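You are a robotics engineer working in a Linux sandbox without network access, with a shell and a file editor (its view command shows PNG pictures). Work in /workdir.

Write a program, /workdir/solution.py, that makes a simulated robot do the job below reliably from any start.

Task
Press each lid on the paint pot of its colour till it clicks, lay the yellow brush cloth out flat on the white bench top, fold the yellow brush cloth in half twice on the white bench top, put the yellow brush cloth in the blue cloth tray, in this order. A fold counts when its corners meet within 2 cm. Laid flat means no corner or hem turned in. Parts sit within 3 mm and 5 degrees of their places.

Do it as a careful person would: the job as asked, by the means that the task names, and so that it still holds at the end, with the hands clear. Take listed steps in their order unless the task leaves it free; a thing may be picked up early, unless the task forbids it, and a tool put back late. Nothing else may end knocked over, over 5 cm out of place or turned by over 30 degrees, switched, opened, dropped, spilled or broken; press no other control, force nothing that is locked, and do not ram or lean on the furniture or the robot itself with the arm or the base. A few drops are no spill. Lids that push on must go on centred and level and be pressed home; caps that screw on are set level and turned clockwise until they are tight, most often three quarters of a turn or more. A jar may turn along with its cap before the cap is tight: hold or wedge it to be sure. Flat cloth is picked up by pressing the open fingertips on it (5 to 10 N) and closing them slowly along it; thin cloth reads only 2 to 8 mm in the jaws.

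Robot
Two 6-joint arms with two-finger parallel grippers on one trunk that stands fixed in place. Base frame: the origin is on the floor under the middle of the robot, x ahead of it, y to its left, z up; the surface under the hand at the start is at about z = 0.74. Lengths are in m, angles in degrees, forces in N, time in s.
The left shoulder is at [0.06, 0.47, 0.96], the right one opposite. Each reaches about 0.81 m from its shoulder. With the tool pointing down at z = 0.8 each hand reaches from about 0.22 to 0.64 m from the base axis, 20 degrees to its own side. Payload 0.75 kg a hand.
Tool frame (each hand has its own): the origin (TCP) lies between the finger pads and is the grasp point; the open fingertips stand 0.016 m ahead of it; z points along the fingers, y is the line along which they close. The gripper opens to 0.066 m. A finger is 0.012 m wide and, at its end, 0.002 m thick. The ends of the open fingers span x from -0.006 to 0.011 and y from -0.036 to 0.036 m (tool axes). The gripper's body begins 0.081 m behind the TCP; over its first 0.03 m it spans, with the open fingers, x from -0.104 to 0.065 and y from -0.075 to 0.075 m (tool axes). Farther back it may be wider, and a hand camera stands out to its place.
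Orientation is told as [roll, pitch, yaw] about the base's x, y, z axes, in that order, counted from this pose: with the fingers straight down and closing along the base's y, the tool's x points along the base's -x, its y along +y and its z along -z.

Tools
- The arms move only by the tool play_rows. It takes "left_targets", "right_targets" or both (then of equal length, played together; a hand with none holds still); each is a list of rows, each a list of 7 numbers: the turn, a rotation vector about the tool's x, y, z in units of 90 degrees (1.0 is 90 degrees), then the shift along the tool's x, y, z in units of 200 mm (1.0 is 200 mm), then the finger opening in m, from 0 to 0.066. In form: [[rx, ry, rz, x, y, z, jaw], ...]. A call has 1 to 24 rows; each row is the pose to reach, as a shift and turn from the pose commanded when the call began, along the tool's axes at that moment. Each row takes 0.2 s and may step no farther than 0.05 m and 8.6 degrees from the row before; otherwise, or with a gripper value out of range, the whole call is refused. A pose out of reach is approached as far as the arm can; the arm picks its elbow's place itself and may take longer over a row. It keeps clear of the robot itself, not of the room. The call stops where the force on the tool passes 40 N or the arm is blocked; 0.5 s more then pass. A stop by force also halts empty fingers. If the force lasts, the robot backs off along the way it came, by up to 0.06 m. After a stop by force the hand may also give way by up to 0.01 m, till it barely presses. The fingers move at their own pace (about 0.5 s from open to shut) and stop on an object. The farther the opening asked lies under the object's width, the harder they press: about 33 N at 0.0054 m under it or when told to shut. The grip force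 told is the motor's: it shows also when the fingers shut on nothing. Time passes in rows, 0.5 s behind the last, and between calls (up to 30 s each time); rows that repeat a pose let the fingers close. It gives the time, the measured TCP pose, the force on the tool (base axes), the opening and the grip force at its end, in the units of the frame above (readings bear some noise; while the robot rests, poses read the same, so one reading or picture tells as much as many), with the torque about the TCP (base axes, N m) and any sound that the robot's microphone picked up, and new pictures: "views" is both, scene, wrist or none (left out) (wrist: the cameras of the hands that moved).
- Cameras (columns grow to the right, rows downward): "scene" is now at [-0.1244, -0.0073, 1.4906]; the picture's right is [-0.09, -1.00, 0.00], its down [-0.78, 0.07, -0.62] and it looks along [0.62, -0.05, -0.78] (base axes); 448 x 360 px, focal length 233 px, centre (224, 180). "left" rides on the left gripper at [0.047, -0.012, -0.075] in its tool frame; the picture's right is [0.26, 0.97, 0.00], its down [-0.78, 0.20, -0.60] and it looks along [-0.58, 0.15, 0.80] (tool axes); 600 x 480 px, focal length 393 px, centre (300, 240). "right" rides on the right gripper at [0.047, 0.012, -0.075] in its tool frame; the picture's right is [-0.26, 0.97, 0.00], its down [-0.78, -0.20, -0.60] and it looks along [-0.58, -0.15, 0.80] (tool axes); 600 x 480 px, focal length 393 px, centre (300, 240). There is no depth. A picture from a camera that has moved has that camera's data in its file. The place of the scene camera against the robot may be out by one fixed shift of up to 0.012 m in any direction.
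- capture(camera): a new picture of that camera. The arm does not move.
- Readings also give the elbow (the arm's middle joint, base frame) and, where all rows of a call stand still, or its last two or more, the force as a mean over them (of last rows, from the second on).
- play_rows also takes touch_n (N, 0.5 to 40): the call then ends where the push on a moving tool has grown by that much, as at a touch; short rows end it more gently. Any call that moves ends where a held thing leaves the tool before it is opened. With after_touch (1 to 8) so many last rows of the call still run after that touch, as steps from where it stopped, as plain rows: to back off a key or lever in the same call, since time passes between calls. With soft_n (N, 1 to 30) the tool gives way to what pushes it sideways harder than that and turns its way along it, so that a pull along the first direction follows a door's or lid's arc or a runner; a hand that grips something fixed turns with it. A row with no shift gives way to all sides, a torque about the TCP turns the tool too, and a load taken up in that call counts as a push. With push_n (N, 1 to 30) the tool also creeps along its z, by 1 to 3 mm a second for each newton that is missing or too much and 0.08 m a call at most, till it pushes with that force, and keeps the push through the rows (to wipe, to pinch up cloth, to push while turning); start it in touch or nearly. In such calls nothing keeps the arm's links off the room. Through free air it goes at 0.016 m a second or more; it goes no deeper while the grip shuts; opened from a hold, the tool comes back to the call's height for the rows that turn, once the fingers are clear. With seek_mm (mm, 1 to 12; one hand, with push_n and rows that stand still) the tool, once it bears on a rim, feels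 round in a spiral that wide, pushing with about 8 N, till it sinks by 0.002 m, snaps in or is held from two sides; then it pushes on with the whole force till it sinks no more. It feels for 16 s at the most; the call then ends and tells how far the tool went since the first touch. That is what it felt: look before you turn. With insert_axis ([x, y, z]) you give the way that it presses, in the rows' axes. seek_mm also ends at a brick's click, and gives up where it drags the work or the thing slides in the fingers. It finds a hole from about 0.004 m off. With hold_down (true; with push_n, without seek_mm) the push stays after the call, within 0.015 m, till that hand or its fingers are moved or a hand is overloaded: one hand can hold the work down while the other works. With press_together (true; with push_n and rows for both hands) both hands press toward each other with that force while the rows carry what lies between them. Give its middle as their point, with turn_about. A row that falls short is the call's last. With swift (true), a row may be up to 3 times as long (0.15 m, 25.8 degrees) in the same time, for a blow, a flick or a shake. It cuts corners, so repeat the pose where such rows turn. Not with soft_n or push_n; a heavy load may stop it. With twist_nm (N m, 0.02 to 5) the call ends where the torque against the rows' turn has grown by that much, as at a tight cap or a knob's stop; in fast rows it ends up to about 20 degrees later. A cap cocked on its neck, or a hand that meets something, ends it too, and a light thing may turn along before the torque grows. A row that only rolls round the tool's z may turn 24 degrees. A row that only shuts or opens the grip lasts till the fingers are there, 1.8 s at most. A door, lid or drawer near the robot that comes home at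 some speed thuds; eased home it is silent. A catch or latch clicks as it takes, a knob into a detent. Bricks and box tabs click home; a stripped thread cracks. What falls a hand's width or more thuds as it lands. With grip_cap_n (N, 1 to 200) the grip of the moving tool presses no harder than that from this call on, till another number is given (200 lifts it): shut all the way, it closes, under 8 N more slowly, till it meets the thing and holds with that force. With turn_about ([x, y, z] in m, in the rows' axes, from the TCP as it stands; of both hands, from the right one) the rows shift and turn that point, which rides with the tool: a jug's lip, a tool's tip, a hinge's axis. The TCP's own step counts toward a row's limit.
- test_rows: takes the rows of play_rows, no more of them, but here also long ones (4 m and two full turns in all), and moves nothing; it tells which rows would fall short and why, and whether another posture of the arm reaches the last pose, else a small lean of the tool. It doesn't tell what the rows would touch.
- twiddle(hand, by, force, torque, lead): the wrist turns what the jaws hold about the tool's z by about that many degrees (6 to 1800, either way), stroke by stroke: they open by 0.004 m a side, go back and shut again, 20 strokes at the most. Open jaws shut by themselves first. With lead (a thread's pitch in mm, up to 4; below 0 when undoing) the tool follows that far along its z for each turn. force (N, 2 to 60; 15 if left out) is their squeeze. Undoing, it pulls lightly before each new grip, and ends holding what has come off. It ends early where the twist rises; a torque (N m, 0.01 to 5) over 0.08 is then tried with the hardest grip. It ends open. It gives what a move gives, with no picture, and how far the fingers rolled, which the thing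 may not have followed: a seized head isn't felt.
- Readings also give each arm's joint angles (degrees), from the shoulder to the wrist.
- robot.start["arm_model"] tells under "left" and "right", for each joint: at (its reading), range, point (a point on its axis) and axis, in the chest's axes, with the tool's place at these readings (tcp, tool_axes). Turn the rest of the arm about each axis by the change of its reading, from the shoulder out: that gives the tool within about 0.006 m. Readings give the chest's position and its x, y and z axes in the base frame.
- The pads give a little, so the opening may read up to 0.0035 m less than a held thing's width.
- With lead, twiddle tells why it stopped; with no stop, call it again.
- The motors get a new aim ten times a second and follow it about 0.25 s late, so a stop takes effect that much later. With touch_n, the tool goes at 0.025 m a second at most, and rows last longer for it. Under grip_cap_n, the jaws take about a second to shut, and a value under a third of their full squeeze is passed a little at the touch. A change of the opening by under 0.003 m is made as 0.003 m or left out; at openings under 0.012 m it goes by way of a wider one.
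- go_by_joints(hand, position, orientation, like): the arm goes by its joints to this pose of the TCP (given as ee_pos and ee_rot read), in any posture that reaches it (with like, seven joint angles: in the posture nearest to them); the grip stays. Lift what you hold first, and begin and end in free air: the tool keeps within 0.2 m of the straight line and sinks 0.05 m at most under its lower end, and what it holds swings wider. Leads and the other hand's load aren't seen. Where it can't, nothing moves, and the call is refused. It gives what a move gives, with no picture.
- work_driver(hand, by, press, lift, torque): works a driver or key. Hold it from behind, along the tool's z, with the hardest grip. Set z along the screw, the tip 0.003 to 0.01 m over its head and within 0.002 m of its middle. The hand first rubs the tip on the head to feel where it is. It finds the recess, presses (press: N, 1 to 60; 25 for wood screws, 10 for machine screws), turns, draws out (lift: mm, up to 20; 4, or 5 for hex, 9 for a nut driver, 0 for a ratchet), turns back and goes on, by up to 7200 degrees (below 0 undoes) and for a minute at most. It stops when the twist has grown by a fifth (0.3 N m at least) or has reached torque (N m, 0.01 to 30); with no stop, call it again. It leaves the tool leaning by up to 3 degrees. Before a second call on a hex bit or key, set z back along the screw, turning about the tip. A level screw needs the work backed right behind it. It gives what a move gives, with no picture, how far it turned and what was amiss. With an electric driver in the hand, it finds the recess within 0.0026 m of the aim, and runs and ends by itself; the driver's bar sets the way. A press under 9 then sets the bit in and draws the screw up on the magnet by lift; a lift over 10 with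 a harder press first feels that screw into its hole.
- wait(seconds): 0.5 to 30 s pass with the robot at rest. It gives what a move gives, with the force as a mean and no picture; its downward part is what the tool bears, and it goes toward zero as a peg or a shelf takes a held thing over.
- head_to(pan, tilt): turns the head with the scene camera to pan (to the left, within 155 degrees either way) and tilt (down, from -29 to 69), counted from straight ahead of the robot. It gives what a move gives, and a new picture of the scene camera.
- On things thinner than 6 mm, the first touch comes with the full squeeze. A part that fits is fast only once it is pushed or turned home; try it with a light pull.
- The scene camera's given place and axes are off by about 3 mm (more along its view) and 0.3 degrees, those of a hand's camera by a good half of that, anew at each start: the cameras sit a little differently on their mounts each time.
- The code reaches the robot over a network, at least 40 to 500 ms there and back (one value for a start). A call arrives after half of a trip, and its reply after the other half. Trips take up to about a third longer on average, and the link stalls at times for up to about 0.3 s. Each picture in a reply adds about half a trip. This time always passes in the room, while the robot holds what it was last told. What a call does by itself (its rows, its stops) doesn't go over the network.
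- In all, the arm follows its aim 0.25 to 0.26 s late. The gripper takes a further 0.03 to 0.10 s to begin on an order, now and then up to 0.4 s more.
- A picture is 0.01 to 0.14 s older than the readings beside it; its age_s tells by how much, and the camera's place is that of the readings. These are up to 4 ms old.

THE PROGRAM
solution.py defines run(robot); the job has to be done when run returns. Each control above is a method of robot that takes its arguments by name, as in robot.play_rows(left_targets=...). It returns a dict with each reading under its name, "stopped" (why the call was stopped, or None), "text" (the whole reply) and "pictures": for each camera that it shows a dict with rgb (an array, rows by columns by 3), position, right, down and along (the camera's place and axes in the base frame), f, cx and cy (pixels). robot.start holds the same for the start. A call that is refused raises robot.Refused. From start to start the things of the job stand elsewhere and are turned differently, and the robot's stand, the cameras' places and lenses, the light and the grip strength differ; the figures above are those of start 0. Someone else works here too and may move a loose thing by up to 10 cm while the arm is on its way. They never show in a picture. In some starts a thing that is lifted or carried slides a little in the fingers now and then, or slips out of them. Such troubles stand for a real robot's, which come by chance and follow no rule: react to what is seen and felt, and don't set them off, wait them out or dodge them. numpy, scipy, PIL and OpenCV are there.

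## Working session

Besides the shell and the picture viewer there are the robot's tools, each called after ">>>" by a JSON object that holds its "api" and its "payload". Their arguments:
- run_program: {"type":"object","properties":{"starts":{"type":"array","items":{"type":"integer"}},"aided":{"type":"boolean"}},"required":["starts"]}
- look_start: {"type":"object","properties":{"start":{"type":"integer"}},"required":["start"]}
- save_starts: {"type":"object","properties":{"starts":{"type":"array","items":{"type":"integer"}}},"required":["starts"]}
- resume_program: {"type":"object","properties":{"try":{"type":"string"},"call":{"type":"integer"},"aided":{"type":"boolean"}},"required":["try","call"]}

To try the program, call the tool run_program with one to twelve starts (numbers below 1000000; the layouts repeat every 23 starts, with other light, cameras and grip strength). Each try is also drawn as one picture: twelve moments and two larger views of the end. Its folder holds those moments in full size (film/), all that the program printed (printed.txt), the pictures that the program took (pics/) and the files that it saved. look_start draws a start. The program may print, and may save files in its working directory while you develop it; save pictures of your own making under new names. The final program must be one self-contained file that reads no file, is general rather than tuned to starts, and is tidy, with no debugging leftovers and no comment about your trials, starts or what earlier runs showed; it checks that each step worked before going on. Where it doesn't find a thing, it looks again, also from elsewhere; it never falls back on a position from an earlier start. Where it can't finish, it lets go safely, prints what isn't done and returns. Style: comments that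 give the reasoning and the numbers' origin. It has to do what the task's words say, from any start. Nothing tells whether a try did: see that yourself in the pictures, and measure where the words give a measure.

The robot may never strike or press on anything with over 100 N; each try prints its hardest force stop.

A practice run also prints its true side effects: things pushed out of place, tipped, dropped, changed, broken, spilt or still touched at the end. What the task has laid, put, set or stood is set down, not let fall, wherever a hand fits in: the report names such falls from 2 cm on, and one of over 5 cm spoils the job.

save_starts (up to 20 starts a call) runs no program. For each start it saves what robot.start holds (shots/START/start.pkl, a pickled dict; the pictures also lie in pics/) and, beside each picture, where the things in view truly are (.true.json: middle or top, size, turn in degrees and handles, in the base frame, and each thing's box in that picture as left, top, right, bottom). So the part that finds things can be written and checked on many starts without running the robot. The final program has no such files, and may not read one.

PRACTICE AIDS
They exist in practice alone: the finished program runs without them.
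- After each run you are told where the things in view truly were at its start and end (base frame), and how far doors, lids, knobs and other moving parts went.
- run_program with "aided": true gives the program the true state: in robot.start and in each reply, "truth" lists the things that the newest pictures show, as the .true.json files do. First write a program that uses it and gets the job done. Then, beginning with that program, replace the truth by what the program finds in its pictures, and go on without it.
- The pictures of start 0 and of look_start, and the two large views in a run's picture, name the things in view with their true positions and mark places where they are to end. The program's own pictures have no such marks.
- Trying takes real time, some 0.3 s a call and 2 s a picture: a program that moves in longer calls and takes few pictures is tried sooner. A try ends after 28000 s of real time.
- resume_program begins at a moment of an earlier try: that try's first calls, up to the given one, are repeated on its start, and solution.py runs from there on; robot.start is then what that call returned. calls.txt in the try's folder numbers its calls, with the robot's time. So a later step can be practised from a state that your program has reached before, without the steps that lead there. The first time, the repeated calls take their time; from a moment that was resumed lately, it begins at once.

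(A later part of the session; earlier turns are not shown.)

```bash
cd /workdir; ls runs | tail -15; cat dev/sm; wc -l src/*.py
```

```text
025_start5
025_start9
026_start5
027_start1
027_start10
027_start13
027_start16
027_start17
027_start19
027_start20
027_start21
027_start3
027_start4
027_start7
027_start8
#!/bin/bash
# sm RUN starts... : short summaries
r=$1; shift; for s in "$@"; do echo "== $s"; grep -E "${RE:-OUT|etback|HUNG|Error}" /workdir/runs/${r}_start$s/log.txt | sed -E 's/\. / /g; s/\.\]/]/g; s/  +/ /g; s/^\[([0-9]+) ([0-9]+)\/[0-9]+\]/\1 \2s/; s/OUT //' | cut -c1-${N:-130}; done
  198 src/00_head.py
  359 src/10_arm.py
  143 src/20_calib.py
  185 src/30_round.py
  208 src/40_lids.py
   81 src/50_see.py
   86 src/52_outline.py
  159 src/55_hold.py
  148 src/57_room.py
  200 src/60_unfold.py
   98 src/70_flat.py
   96 src/80_fold.py
   44 src/90_run.py
 2005 total
```

```bash
cd /workdir; cat src/00_head.py src/10_arm.py src/20_calib.py
```

```text
"""Lids on the paint pots; brush cloth spread, folded twice and put in its tray."""
import itertools
import re
from contextlib import suppress

import cv2
import numpy as np
from scipy import ndimage

BENCH_Z = 0.74    # height of the bench top, from the robot's description
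TIP = 0.016       # the fingertips stand this far ahead of the TCP
OPEN = 0.066      # widest opening of the jaws
UP = np.array([0.0, 0.0, 1.0])
FINGERS_DOWN = np.diag([-1.0, 1.0, -1.0])   # tool axes at roll = pitch = yaw = 0


class Setback(Exception):
    """An attempt at a step has failed; the message says why."""


# ---------------------------------------------------------------- geometry

def norm(v):
    return np.linalg.norm(v, axis=-1)


def unit(v):
    v = np.asarray(v, float)
    return v / np.maximum(norm(v), 1e-12)[..., None]


def turn(vector):
    """Rotation matrix of a rotation vector (radians)."""
    return cv2.Rodrigues(np.asarray(vector, float))[0]


def turn_vector(matrix):
    """Rotation vector of a matrix; unlike OpenCV's it is exact for tiny angles too."""
    skew = (matrix - matrix.T)[[2, 0, 1], [1, 2, 0]] / 2
    sine, cosine = norm(skew), (np.trace(matrix) - 1) / 2
    if cosine < -0.99:
        return cv2.Rodrigues(matrix)[0].ravel()
    return skew if sine < 1e-9 else skew * np.arctan2(sine, cosine) / sine


def heading(degrees):
    """Level unit vector at this angle from the base's x."""
    return np.array([np.cos(np.radians(degrees)), np.sin(np.radians(degrees)), 0.0])


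def bearing(v):
    return float(np.degrees(np.arctan2(v[1], v[0])))


def wrap(degrees, period=360):
    return (degrees + period / 2) % period - period / 2


def at_height(point, z):
    return np.array([point[0], point[1], z])


def tool_axes(yaw=0.0, tilt=0.0, toward=0.0):
    """Fingers down, closing across the bearing `yaw` (the way the hand's camera
    looks), then leaned by `tilt` so that they point out to the bearing `toward`."""
    return turn(np.radians(tilt) * heading(toward - 90)) @ turn(np.radians(yaw) * UP) @ FINGERS_DOWN


def lean_and_yaw(axes):
    """Split tool axes into the level rotation vector that leans the fingers, and the yaw."""
    across = np.cross(-UP, axes[:, 2])
    lean = unit(across) * np.arctan2(norm(across), -axes[2, 2])
    return lean, bearing(-(turn(-lean) @ axes)[:, 0])


def axes_from_reading(angles):
    roll, pitch, yaw = np.radians(angles)
    return turn([0, 0, yaw]) @ turn([0, pitch, 0]) @ turn([roll, 0, 0]) @ FINGERS_DOWN


def reading_from_axes(axes):
    m = axes @ FINGERS_DOWN
    return np.degrees([np.arctan2(m[2, 1], m[2, 2]), -np.arcsin(m[2, 0]), np.arctan2(m[1, 0], m[0, 0])])


def blur(image, sigma):
    return cv2.GaussianBlur(image, (0, 0), sigma)


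def disc(radius):
    size = 2 * int(round(radius)) + 1
    return cv2.getStructuringElement(cv2.MORPH_ELLIPSE, (size, size))


def grow(mask, radius):
    return cv2.dilate(mask.astype(np.uint8), disc(radius)) > 0


def shrink(mask, radius):
    return cv2.erode(mask.astype(np.uint8), disc(radius)) > 0


class Grid:
    """A plan of the bench: rows run along x, columns along y, `step` metres apart."""

    def __init__(self, x0, x1, y0, y1, step):
        self.origin, self.step = np.array([x0, y0]), step
        self.shape = (int((x1 - x0) / step), int((y1 - y0) / step))

    def cells(self, points):
        """(column, row) of points."""
        return ((np.asarray(points)[..., :2] - self.origin) / self.step)[..., ::-1]

    def points(self, cells, z=BENCH_Z):
        xy = np.asarray(cells, float)[..., ::-1] * self.step + self.origin
        return np.concatenate([xy, np.full(xy.shape[:-1] + (1,), z)], -1)

    def everywhere(self, z=BENCH_Z):
        return self.points(np.indices(self.shape)[::-1].transpose(1, 2, 0), z)

    def read(self, image, points, outside=0.0):
        cells = self.cells(points)
        return ndimage.map_coordinates(np.asarray(image, np.float32), [cells[..., 1], cells[..., 0]],
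                                       order=1, cval=outside)


def once(method):
    """Keep what a method without arguments returns."""
    def kept(self):
        known = self.__dict__.setdefault("known", {})
        if method not in known:
            known[method] = method(self)
        return known[method]
    return kept


class Picture:
    """A picture with its camera's place and axes (right, down, along) in the base frame."""

    def __init__(self, data, arm=None):
        self.rgb = np.asarray(data["rgb"])
        self.focal = data["f"]
        self.centre = np.array([data["cx"], data["cy"]]) - 0.5
        self.told = (np.array(data["position"], float), np.array([data["right"], data["down"], data["along"]]).T)
        self.position, self.axes = self.told
        self.arm = arm
        if arm is not None:
            self.joints, self.width = arm.q.copy(), arm.width
            self.correct(arm.error)

    def correct(self, error):
        """Move a hand camera from where it was read to where it is, given the arm's errors."""
        read_tcp, read_axes = self.arm.forward(self.joints)
        self.tip, self.tool = self.arm.true_pose(self.joints, error)
        self.position = self.tip + self.tool @ (read_axes.T @ (self.told[0] - read_tcp) + error[11:14] - TIP * UP)
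        self.axes = self.tool @ turn(error[14:17]) @ read_axes.T @ self.told[1]

    def pixels(self, points):
        local = (points - self.position) @ self.axes
        return local[..., :2] / np.maximum(local[..., 2:], 1e-3) * self.focal + self.centre

    def rays(self, pixels):
        flat = (np.asarray(pixels, float) - self.centre) / self.focal
        return np.concatenate([flat, np.ones(flat.shape[:-1] + (1,))], -1) @ self.axes.T

    def on_level(self, pixels, z=BENCH_Z):
        """Where the rays through these pixels meet the height z."""
        rays = self.rays(pixels)
        return self.position + rays * (z - self.position[2]) / np.minimum(rays[..., 2:], -1e-3)

    def from_above(self, image, grid, z=BENCH_Z):
        """`image` (of this picture's size) as a plan of the level z; 0 where it shows nothing."""
        pixels = self.pixels(grid.everywhere(z)).astype(np.float32)
        return cv2.remap(np.asarray(image, np.float32), pixels.clip(-9, 9999), None, cv2.INTER_LINEAR)

    @once
    def smooth(self):
        return blur(self.rgb.astype(np.float32), 0.7)

    @once
    def hidden(self):
        """1 where the hand's own fingers are in the way."""
        return np.zeros(self.rgb.shape[:2], np.float32) if self.arm is None else self.arm.fingers.astype(np.float32)

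    @once
    def balanced(self):
        """Colours as shares of the bench's white, which takes out exposure and colour cast.
        The bench fills the brightest part of every picture that is used."""
        image = self.rgb.astype(np.float32)
        least = blur(image, 1.5).min(2)
        low, high = np.percentile(least, [80, 97])
        return image / image[(least >= low) & (least <= high)].mean(0).clip(1)

    def tinted(self):
        """Colours freed of the camera's cast alone; this also serves where no bench is in view."""
        if self.arm is None:
            return self.balanced()
        return self.rgb.astype(np.float32) / self.arm.white


# ---------------------------------------------------------------- the arms

JOINTS = [0, 1, 3, 4, 5, 6]   # of the seven that are listed, the third doesn't move
UPPER_ARM, FOREARM, HAND = 0.306, 0.3, 0.2   # lengths from arm_model; the hand's is wrist to TCP
# Corners of the gripper's body from the fingertips, in tool axes, as described.
BODY = np.array([[x, y, -0.081 - TIP] for x in (-0.104, 0.065) for y in (-0.075, 0.075)])
# The hand as balls (x, y, z from the fingertips in tool axes, radius), taken from pictures of it:
# fingers, their rail, the camera, the box opposite, and the wrist.
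BALLS = np.array([[0, 0, -0.035, 0.028], [0.003, 0, -0.07, 0.04], [0, -0.055, -0.105, 0.028], [0, 0.055, -0.105, 0.028],
                  [0.052, 0, -0.1, 0.018], [-0.085, 0, -0.135, 0.033], [-0.01, 0, -0.13, 0.04], [0, 0, -0.18, 0.035],
                  [0, 0, -0.225, 0.04]])
ROBOT_FRONT, ROBOT_FRONT_TOP = 0.185, 0.94   # test_rows keeps those corners ahead of this x, up to this z
# How the soft joints answer, measured as command minus reading on the resting arm:
STIFFNESS = np.array([43.0, 265.0, 227.0, 10.0, 37.0, 10.4])   # N m per radian
FRICTION = np.radians([0.24, 0.65, 0.44, 0.0, 0.08, 0.3])      # lag behind the last movement
SAG = np.radians([0.0, 2.36, 1.7, 0.0, 6.0, 0.0])              # per metre of the hand's lever
# Spread of the errors in the readings: six joint zeros, shift (3) and lean (2) of the
# arm's foot, shift (3) and turn (3) of the camera on its mount. They follow the
# description: tool 2 to 6 degrees and some mm off, cameras about 2 mm and 0.2 degrees.
ERROR_SPREAD = np.r_[np.radians([1.5, 0.7, 0.9, 4, 3, 4]), 0.005, 0.005, 0.003, np.radians([0.3, 0.3]),
                     [0.0015] * 3, np.radians([0.2] * 3)]


def balls(position, axes):
    return position + BALLS[:, :3] @ axes.T


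def gap(first, second):
    """The room between two hands at these poses."""
    return (norm(balls(*first)[:, None] - balls(*second)) - BALLS[:, 3] - BALLS[:, 3:]).min()


class Arm:
    """One arm's kinematics and state. Joint vectors are motor readings in radians;
    poses are true ones, of the point between the fingertips, unless they come from forward()."""

    def __init__(self, side, start):
        model, chest = start["arm_model"][side], np.array(start["chest position"])
        self.side = side
        self.sign = 1 if side == "left" else -1
        self.at = np.radians(model["at"])[JOINTS]
        self.limits = np.radians(model["range"])[JOINTS]
        self.joint_axes = unit(np.array(model["axis"])[JOINTS])
        self.joint_points = np.array(model["point"])[JOINTS] + chest
        self.tcp = np.array(model["tcp"]) + chest
        self.tool = turn(turn_vector(np.array(model["tool_axes"]).T @ FINGERS_DOWN)) @ FINGERS_DOWN
        self.shoulder = self.joint_points[1]
        self.error = np.zeros(len(ERROR_SPREAD))
        self.read(start)
        self.aim = self.q.copy()             # joints that the arm is meant to stand at
        self.command = self.forward(self.q)  # the pose that the next rows count from
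        self.jaw = OPEN                      # opening asked for
        self.push = np.zeros(3)              # force that the tool is meant to press with
        self.white = self.fingers = None     # its camera's white, and the pixels of the open fingers

    def chain(self, q):
        """Each joint's axis and point, and the tool's pose, at joint angles q."""
        rotation, shift, axes, points = np.eye(3), np.zeros(3), [], []
        for axis, point, angle in zip(self.joint_axes, self.joint_points, q - self.at):
            axes.append(rotation @ axis)
            points.append(rotation @ point + shift)
            step = turn(axes[-1] * angle)
            rotation, shift = step @ rotation, step @ (shift - points[-1]) + points[-1]
        return np.array(axes), np.array(points), rotation @ self.tcp + shift, rotation @ self.tool

    def forward(self, q):
        return self.chain(q)[2:]

    def inverse(self, position, axes, q):
        """Joints near q that give this pose (Newton's method), or None."""
        for _ in range(25):
            joint_axes, points, tcp, tool = self.chain(q)
            miss = np.r_[position - tcp, turn_vector(axes @ tool.T)]
            if norm(miss) < 1e-5:
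                return q
            jacobian = np.hstack([np.cross(joint_axes, tcp - points), joint_axes]).T
            step = np.linalg.solve(jacobian.T @ jacobian + 1e-7 * np.eye(6), jacobian.T @ miss)
            q = q + step * min(1.0, 0.6 / max(abs(step)))
        return None

    def true_pose(self, q, error=None):
        error = self.error if error is None else error
        position, axes = self.forward(q + error[:6])
        lean = turn([error[9], error[10], 0])
        return self.shoulder + error[6:9] + lean @ (position + TIP * axes[:, 2] - self.shoulder), lean @ axes

    def joints_for(self, position, axes, near=None):
        """Readings at which the tool truly has this pose, or None if it is out of reach."""
        lean = turn([self.error[9], self.error[10], 0])
        position = self.shoulder + lean.T @ (position - self.shoulder - self.error[6:9])
        axes = lean.T @ axes
        position = position - TIP * axes[:, 2]
        wrist = position - HAND * axes[:, 2] - self.shoulder
        if norm(wrist) > UPPER_ARM + FOREARM - 0.004:
            return None
        if near is None:
            way = self.sign * bearing(wrist)
            near = np.radians([-way, 20, 80, 0, 70, wrap(self.sign * bearing(axes[:, 1]) - self.sign * 90 - way)])
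        q = self.inverse(position, axes, near + self.error[:6])
        if q is None:
            return None
        q = q - self.error[:6]
        room = np.radians(2)   # left for the sag and friction allowances
        return q if np.all((q > self.limits[:, 0] + room) & (q < self.limits[:, 1] - room)) else None

    def reaches(self, position, fingers):
        """Whether the tips can be at `position` with the fingers along these directions, short of a
        straight elbow, with the upper arm within 77 degrees of upright (its stop is at 81) and the
        wrist bent by less than 115 (its stop is at 126)."""
        wrist = position - (HAND + TIP) * fingers - self.shoulder - self.error[6:9]
        span = norm(wrist)
        bend = np.arccos(np.clip((UPPER_ARM ** 2 + span ** 2 - FOREARM ** 2) / (2 * UPPER_ARM * span), -1, 1))
        slope = np.arctan2(norm(wrist[..., :2]), wrist[..., 2])
        along = (unit(wrist[..., :2]) * fingers[..., :2]).sum(-1) * np.sin(slope + bend) + fingers[..., 2] * np.cos(slope + bend)
        return (span < 0.595) & (slope - bend < np.radians(77)) & (along > np.cos(np.radians(115)))

    def can(self, position, axes):
        """Whether the hand can take this pose, with its body clear of the robot's own, the wrist's
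        roll short of its stops, and the wrist bent: rows can't lead through a straight one."""
        body = position + BODY @ axes.T
        clear = np.all((body[:, 0] > ROBOT_FRONT) | (body[:, 2] > ROBOT_FRONT_TOP))
        rolled = abs(wrap(lean_and_yaw(axes)[1] - self.outward(position)))
        if not (clear and rolled < 150 and self.reaches(position, axes[:, 2])):
            return False
        q = self.joints_for(position, axes)
        return q is not None and q[4] > np.radians(14)

    def leaned_to_reach(self, position, axes):
        """`axes` leaned outward by the least that brings `position` within reach, or None."""
        pivot, fingers = heading(self.outward(position) - 90), axes[:, 2]
        angles = np.radians(np.arange(0, 90, 0.5))[:, None]
        leaned = (fingers * np.cos(angles) + np.cross(pivot, fingers) * np.sin(angles)
                  + pivot * (pivot @ fingers) * (1 - np.cos(angles)))
        fine = self.reaches(position, leaned)
< truncated lines 335-420 >
...h(position, axes)
        q = None if axes is None else arm.joints_for(position, axes)
        if q is None:
            raise Setback("a pose is out of reach")
        self.swing_to(arm, q, 2)

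    def keep_apart(self, paths):
        """The robot lets its hands run into each other, so their paths ({arm: joints}) are checked here."""
        steps = max(map(len, paths.values()))
        poses = [[arm.aimed] + [arm.true_pose(q) for q in paths[arm]] if arm in paths else [arm.aimed] * (steps + 1)
                 for arm in self.arms]
        gaps = [gap(*pair) for pair in zip(*poses)]
        if min(gaps) < min(0.004, gaps[0] - 0.002):
            raise Setback("the hands would touch each other")

    def swing_to(self, arm, q, halvings):
        self.keep_apart({arm: np.linspace(arm.aim, q, 20)})
        command = arm.command_for(q)
        like = np.zeros(7)
        like[JOINTS] = np.degrees(q)
        try:
            self.take(self.robot.go_by_joints(hand=arm.side, position=command[0].tolist(),
                                              orientation=reading_from_axes(command[1]).tolist(), like=like.tolist()))
        except self.robot.Refused as refusal:
            if not halvings:
                raise Setback(str(refusal)) from refusal
            # A wide arc is refused for straying from the straight line; its halves stray less.
            self.swing_to(arm, (arm.aim + q) / 2, halvings - 1)
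            self.swing_to(arm, q, halvings - 1)
        arm.aim, arm.command, arm.push = q, command, np.zeros(3)

    def move(self, ways, speed=0.15, **options):
        """Lead one or both arms ({arm: [Way, ...]}) along straight lines, in step with each
        other; a hand leans outward where it must to reach."""
        rows = {arm: [] for arm in ways}
        joints = {arm: arm.aim for arm in ways}
        moving = {arm: np.zeros(6) for arm in ways}
        state = {arm: arm.as_numbers(*arm.aimed, arm.jaw, arm.push) for arm in ways}
        for leg in zip(*ways.values()):
            goal = {arm: arm.as_numbers(way.position, way.axes, way.jaw, way.push, state[arm])
                    for arm, way in zip(ways, leg)}
            change = np.abs([goal[arm] - state[arm] for arm in ways])
            # A row lasts 0.2 s. It turns by 6 degrees and adds 3 N at most; in slow moves the
            # jaws go 6 mm a row.
            count = int(np.ceil(max(norm(change[:, :3]).max() / (0.2 * speed), norm(change[:, 3:7]).max() / 0.105,
                                    change[:, 7].max() / 0.006 * (speed < 0.1), change[:, 8:].max() / 3, 0.5)))
            for arm in ways:
                for now in np.linspace(state[arm], goal[arm], count + 1)[1:]:
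                    axes = arm.leaned_to_reach(now[:3], turn(now[3:6]) @ turn(now[6] * UP) @ FINGERS_DOWN)
                    q = None if axes is None else arm.joints_for(now[:3], axes, joints[arm])
                    if q is None:
                        raise Setback("a pose is out of reach")
                    # Friction turns round within about 0.15 degrees of a joint's movement.
                    moving[arm] = np.clip(moving[arm] + (q - joints[arm]) / np.radians(0.15), -1, 1)
                    joints[arm] = q
                    rows[arm].append((arm.command_for(q, moving[arm], now[8:]), now[7], q, now[8:]))
            state = goal
        self.keep_apart({arm: [row[2] for row in played] for arm, played in rows.items()})
        # Let the arm catch up, then drop the friction allowance, or it would creep on.
        for arm, played in rows.items():
            _, jaw, q, push = played[-1]
            played += [played[-1], (arm.command_for(q, 0.0, push), jaw, q, push)]
        self.play(rows, **options)

    def play(self, rows, **options):
        """Play rows of (commanded pose, jaw, aimed joints, push), 24 to a call."""
        while any(rows.values()):
            rows = self.within_limits(rows, 3 if options.get("swift") else 1)
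            targets = {}
            for arm, played in rows.items():
                origin, frame = arm.command
                targets[arm.side + "_targets"] = [
                    [*(turn_vector(frame.T @ axes) / (np.pi / 2)).tolist(),
                     *(frame.T @ (position - origin) / 0.2).tolist(), float(np.clip(jaw, 0, OPEN))]
                    for (position, axes), jaw, _, _ in played[:24]]
            reply = self.take(self.robot.play_rows(**targets, **options))
            # A call also ends when the fingers lose touch with something. That is no reason to
            # stay there; what they hold is told by their opening afterwards.
            lost = re.search(r"row (\d+).*left the tool", reply["stopped"] or "")
            done = int(lost[1]) if lost else 24
            for arm, played in rows.items():
                arm.command, arm.jaw, arm.aim, arm.push = played[:done][-1]
                if reply["stopped"]:
                    arm.command = arm.forward(arm.q)
            if not lost and (reply["stopped"] or "out of reach" in reply["text"]):
                for arm in rows:
                    arm.aim, arm.command, arm.push = arm.q.copy(), arm.forward(arm.q), np.zeros(3)
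                raise Setback(reply["stopped"] or "an arm couldn't follow its path")
            rows = {arm: played[min(done, len(played) - bool(lost)):] for arm, played in rows.items()}

    @staticmethod
    def within_limits(rows, factor):
        """Split rows that would step farther than the 0.05 m and 8.6 degrees allowed."""
        out = {arm: [] for arm in rows}
        before = {arm: arm.command for arm in rows}
        for step in zip(*rows.values()):
            change = {arm: (row[0][0] - before[arm][0], turn_vector(before[arm][1].T @ row[0][1]))
                      for arm, row in zip(rows, step)}
            count = int(max(max(norm(shift) / 0.049, np.degrees(norm(twist)) / 8.4)
                            for shift, twist in change.values()) / factor) + 1
            for arm, row in zip(rows, step):
                (position, axes), (shift, twist) = before[arm], change[arm]
                out[arm] += [((position + shift * k / count, axes @ turn(twist * k / count)), *row[1:])
                             for k in range(1, count + 1)]
                before[arm] = row[0]
        return out

    def go(self, arm, position=None, axes=None, jaw=None, push=None, **options):
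        self.move({arm: [Way(position, axes, jaw, push)]}, **options)

    def open(self, *arms):
        """Open the jaws where they are, whatever the pose."""
        self.play({arm: [(arm.command, OPEN, arm.aim, np.zeros(3))] * 3 for arm in arms})

    def shift(self, arm, vector, **options):
        self.go(arm, arm.aimed[0] + np.asarray(vector), **options)

    def rise(self, arm, height, **options):
        if arm.aimed[0][2] < height - 0.001:
            self.go(arm, at_height(arm.aimed[0], height), **options)

    def travel(self, arm, position, axes, height, jaw=None, speed=0.15):
        """Up to `height` at least, across, and down to `position`."""
        start = arm.aimed[0]
        self.move({arm: [Way(at_height(start, max(height, start[2]))),
                                Way(at_height(position, max(height, position[2])), axes, jaw), Way(position)]}, speed)

    def settle(self, *arms, within=0.001):
        """Nudge joints that friction has left short of their aim."""
        for _ in range(3):
            if all(norm(arm.position - arm.aimed[0]) < within for arm in arms):
                return
            rows = {}
            for arm in arms:
                moving = np.clip((arm.aim - arm.q) / np.radians(0.12), -1.15, 1.15)
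                rows[arm] = [(arm.command_for(arm.aim, share * moving), arm.jaw, arm.aim, np.zeros(3))
                             for share in (1, 1, 1, 0)]
            self.play(rows)


# ---------------------------------------------------------------- self-calibration
# The readings are some degrees off, too much for a lid or a level pinch. But the errors
# are fixed during a start, and the bench's grain and paint marks show well. So each hand
# looks at the bench from several poses, and the errors are those that make all the
# pictures agree on where each patch of it lies.

GRAIN_GRID = Grid(0.25, 0.98, -0.75, 0.6, 0.0015)
PATCH = 16   # half width of a matched patch, in cells
# For the left hand, mirrored for the right: fingertips, the way the camera looks, outward lean.
# They spread every joint's angle and stay 6 cm above all that lies on the bench.
CALIBRATION_POSES = [((0.38, 0.22, 1.00), -10, 0), ((0.54, 0.34, 0.94), -75, 0), ((0.58, 0.17, 0.96), -125, 25),
                     ((0.50, 0.10, 0.91), -15, 25), ((0.36, 0.06, 1.02), 15, 5), ((0.48, 0.00, 0.95), 60, 20),
                     ((0.56, 0.12, 0.93), 85, 25), ((0.46, 0.16, 0.90), 10, 0)]


def grain(picture):
    """The bench's fine texture seen from above, and where it can be trusted."""
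    colours = blur(picture.balanced(), 1.5)
    plain = (colours.min(2) > 0.4) & (colours.min(2) > 0.8 * colours.max(2))
    # Small coloured spots are paint marks and welcome; anything larger stands on the bench.
    plain = ~grow(shrink(~plain, 3), 10)
    seen = picture.from_above(plain, GRAIN_GRID) > 0.99
    height = picture.position[2] - BENCH_Z
    seen &= norm((GRAIN_GRID.everywhere() - picture.position)[..., :2]) < 2.2 * height
    weight = seen.astype(np.float32)
    light = picture.from_above(blur(np.log(picture.rgb.astype(np.float32) + 5).mean(2), 0.7), GRAIN_GRID) * weight
    fine, coarse = (blur(light, sigma) / blur(weight, sigma).clip(1e-3) for sigma in (0.7, 3))
    return np.tanh((fine - coarse) / 0.02) * weight, shrink(seen, PATCH)


def matching_patches(first, second, reach):
    """Cells of patches in one grain plan and of the same patches in another."""
    (a, a_ok), (b, b_ok) = first, second
    edge = PATCH + reach
    rows, columns = np.nonzero((a_ok & b_ok)[edge:-edge:PATCH, edge:-edge:PATCH])
    found = []
    for v, u in zip(rows * PATCH + edge, columns * PATCH + edge):
        score = cv2.matchTemplate(b[v - edge:v + edge + 1, u - edge:u + edge + 1],
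                                  a[v - PATCH:v + PATCH + 1, u - PATCH:u + PATCH + 1], cv2.TM_CCOEFF_NORMED)
        j, i = np.unravel_index(score.argmax(), score.shape)
        if score[j, i] > 0.45 and 0 < i < 2 * reach and 0 < j < 2 * reach:
            du, dv = (0.5 * (s[0] - s[2]) / min(s[0] - 2 * s[1] + s[2], -1e-6)
                      for s in (score[j, i - 1:i + 2], score[j - 1:j + 2, i]))
            found.append((u, v, u + i - reach + du, v + j - reach + dv))
    if len(found) < 8:
        return None
    found = np.array(found)
    # Two views of a plane differ by a homography; what doesn't follow it is a false match.
    agree = cv2.findHomography(found[:, :2], found[:, 2:], cv2.RANSAC, 1.5)[1]
    if agree is None or agree.sum() < 8:
        return None
    found = found[agree.ravel() > 0]
    return found[::max(1, len(found) // 20)]


def fit_errors(arms, pictures):
    """Set the arms' errors from these pictures. Returns how far (m) the fingertips may
    still be off, judged by the fit's own covariance."""
    count = len(ERROR_SPREAD)

    def apply(scaled):
        for arm, values in zip(arms, scaled.reshape(-1, count)):
            arm.error = values * ERROR_SPREAD
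        for picture in pictures:
            picture.correct(picture.arm.error)

    def misses(scaled):
        apply(scaled)
        gaps = [(a.on_level(in_a) - b.on_level(in_b))[:, :2].ravel() for a, b, in_a, in_b in matches]
        return np.concatenate(gaps + [[]]) / 0.001

    scaled = np.concatenate([arm.error / ERROR_SPREAD for arm in arms])
    information = np.eye(len(scaled))
    # Search 45 mm around at first (7 degrees at 0.35 m), less as the errors shrink.
    for reach in (30, 20, 10, 4):
        plans = [grain(picture) for picture in pictures]
        matches = []
        for (a, plan_a), (b, plan_b) in itertools.combinations(zip(pictures, plans), 2):
            found = matching_patches(plan_a, plan_b, reach)
            if found is not None:
                matches.append((a, b, a.pixels(GRAIN_GRID.points(found[:, :2])),
                                b.pixels(GRAIN_GRID.points(found[:, 2:]))))
        for tolerance in (20, 10, 5, 2, 1, 1) if reach > 10 else (3, 1, 1):
            miss = misses(scaled)
            slopes = np.array([misses(scaled + 1e-3 * step) - miss for step in np.eye(len(scaled))]).T / 1e-3
            weight = 1 / (1 + (miss / tolerance) ** 2)
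            information = slopes.T @ (slopes * weight[:, None]) + np.eye(len(scaled))
            scaled = scaled - np.linalg.solve(information, slopes.T @ (weight * miss) + scaled)
        apply(scaled)
    spread = np.sqrt(np.diag(np.linalg.inv(information))).reshape(-1, count) * ERROR_SPREAD
    return 0.2 * spread[:, 3:5].max()   # the wrist's two leaning joints, over the hand's 0.2 m


def learn_camera(arm, pictures):
    """The fingers are what stays dark in all pictures; white is the bench where it isn't burnt out."""
    arm.fingers = grow(np.percentile([picture.balanced().max(2) for picture in pictures], 75, axis=0) < 0.5, 5)
    pixels = np.concatenate([picture.rgb[::4, ::4].reshape(-1, 3) for picture in pictures]).astype(np.float32)
    pixels = pixels[(pixels.min(1) > 110) & (pixels.max(1) < 250)]
    arm.white = 255 * np.median(pixels / pixels.max(1, keepdims=True), axis=0)


def park(rig, arm):
    """Take an empty hand up and back to its own side, out of the way of the other and of the cameras."""
    place = np.array([0.32, 0.42 * arm.sign, 1.02])
    if norm(arm.aimed[0] - place) > 0.001:
        with suppress(Setback):
            rig.rise(arm, 0.9)
        rig.swing(arm, place, tool_axes())


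def look_from(rig, arm, poses):
    """Pictures from those of the poses that the hand can get to."""
    pictures = []
    rig.rise(arm, 0.9)
    for pose in poses:
        try:
            rig.swing(arm, *pose)
        except Setback:
            continue
        rig.wait()
        pictures.append(rig.look(arm))
    return pictures


def calibrate(rig):
    pictures = []
    for arm in rig.arms:
        park(rig, arm)
    # If the bench shows too little (glare), look again from poses a little to the side.
    for aside in (0.0, 0.03, -0.03):
        for arm in rig.arms:
            for (x, y, z), yaw, tilt in CALIBRATION_POSES:
                position = np.array([x - abs(aside), arm.sign * (y + aside), z])
                axes = tool_axes(arm.sign * (yaw + 400 * aside), tilt, arm.outward(position))
                pictures += look_from(rig, arm, [(position, axes)])
            park(rig, arm)
        if fit_errors(rig.arms, pictures) < 0.0015:
            for arm in rig.arms:
                learn_camera(arm, [picture for picture in pictures if picture.arm is arm])
            return
    raise Setback("the hand cameras don't show enough of the bench to tell where the hands are")
```

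```bash
cd /workdir; sed -n 135,225p src/10_arm.py
```

```text
                  + pivot * (pivot @ fingers) * (1 - np.cos(angles)))
        fine = self.reaches(position, leaned)
        return turn(pivot * angles[fine.argmax()]) @ axes if fine.any() else None

    def command_for(self, q, moving=0.0, push=np.zeros(3)):
        """The pose to ask for so that the soft joints end up at q, pressing with `push`."""
        axes, points, tcp, tool = self.chain(q)
        weight = np.cross(tcp - 0.14 * tool[:, 2] - points, -UP)
        pressing = np.cross(tcp + TIP * tool[:, 2] - points, push)
        return self.forward(q - SAG * (axes * weight).sum(1) + FRICTION * moving
                            + (axes * pressing).sum(1) / STIFFNESS)

    def as_numbers(self, position, axes, jaw, push, before=None):
        """Position (3), lean (3), yaw, jaw and push (3) in one vector that can be interpolated.
        The yaw is kept within half a turn of the arm's own bearing, as the wrist's roll is."""
        numbers = np.zeros(11) if before is None else before.copy()
        for part, value in ((slice(0, 3), position), (7, jaw), (slice(8, 11), push)):
            if value is not None:
                numbers[part] = value
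        if axes is not None:
            numbers[3:6], yaw = lean_and_yaw(axes)
            numbers[6] = np.radians(self.outward(numbers) + wrap(yaw - self.outward(numbers)))
        return numbers

    def read(self, reply):
        key = self.side + "_"
        # The pose is told more finely than the joints are.
        told = np.radians(reply[key + "joint angles"])[JOINTS]
        fine = self.inverse(np.array(reply[key + "ee_pos"]), axes_from_reading(reply[key + "ee_rot"]), told)
        self.q = fine if fine is not None and max(abs(fine - told)) < 0.05 else told
        self.width = reply[key + "width"]
        self.force = np.array(reply.get(key + "mean force", reply[key + "force"]))

    @property
    def position(self):
        return self.true_pose(self.q)[0]

    @property
    def axes(self):
        return self.true_pose(self.q)[1]

    @property
    def aimed(self):
        return self.true_pose(self.aim)

    def outward(self, point):
        """Bearing of a point as seen from the shoulder."""
        return bearing(np.asarray(point)[:2] - self.shoulder[:2])


class Way:
    """A waypoint; what is left out stays as it was."""

    def __init__(self, position=None, axes=None, jaw=None, push=None):
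        self.position, self.axes, self.jaw, self.push = position, axes, jaw, push


class Rig:
    """The robot, moved and read in true base coordinates."""

    def __init__(self, robot):
        self.robot = robot
        self.left, self.right = self.arms = [Arm(side, robot.start) for side in ("left", "right")]
        self.reply = robot.start
        self.heard = ""

    def other(self, arm):
        return self.right if arm is self.left else self.left

    def take(self, reply):
        self.reply = reply
        self.heard += str(reply.get("heard", ""))
        for arm in self.arms:
            arm.read(reply)
        return reply

    def wait(self, seconds=0.5):
        self.take(self.robot.wait(seconds=seconds))

    def look(self, arm=None):
        """A picture from this arm's camera, or from the scene camera."""
        name = arm.side if arm else "scene"
        return Picture(self.robot.capture(camera=name)["pictures"][name], arm)

    def swing(self, arm, position, axes):
        """Go by the joints, through free air. This also tells exactly what is commanded."""
        position = np.asarray(position, float)
        axes = arm.leaned_to_reach(position, axes)
        q = None if axes is None else arm.joints_for(position, axes)
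        if q is None:
            raise Setback("a pose is out of reach")
```

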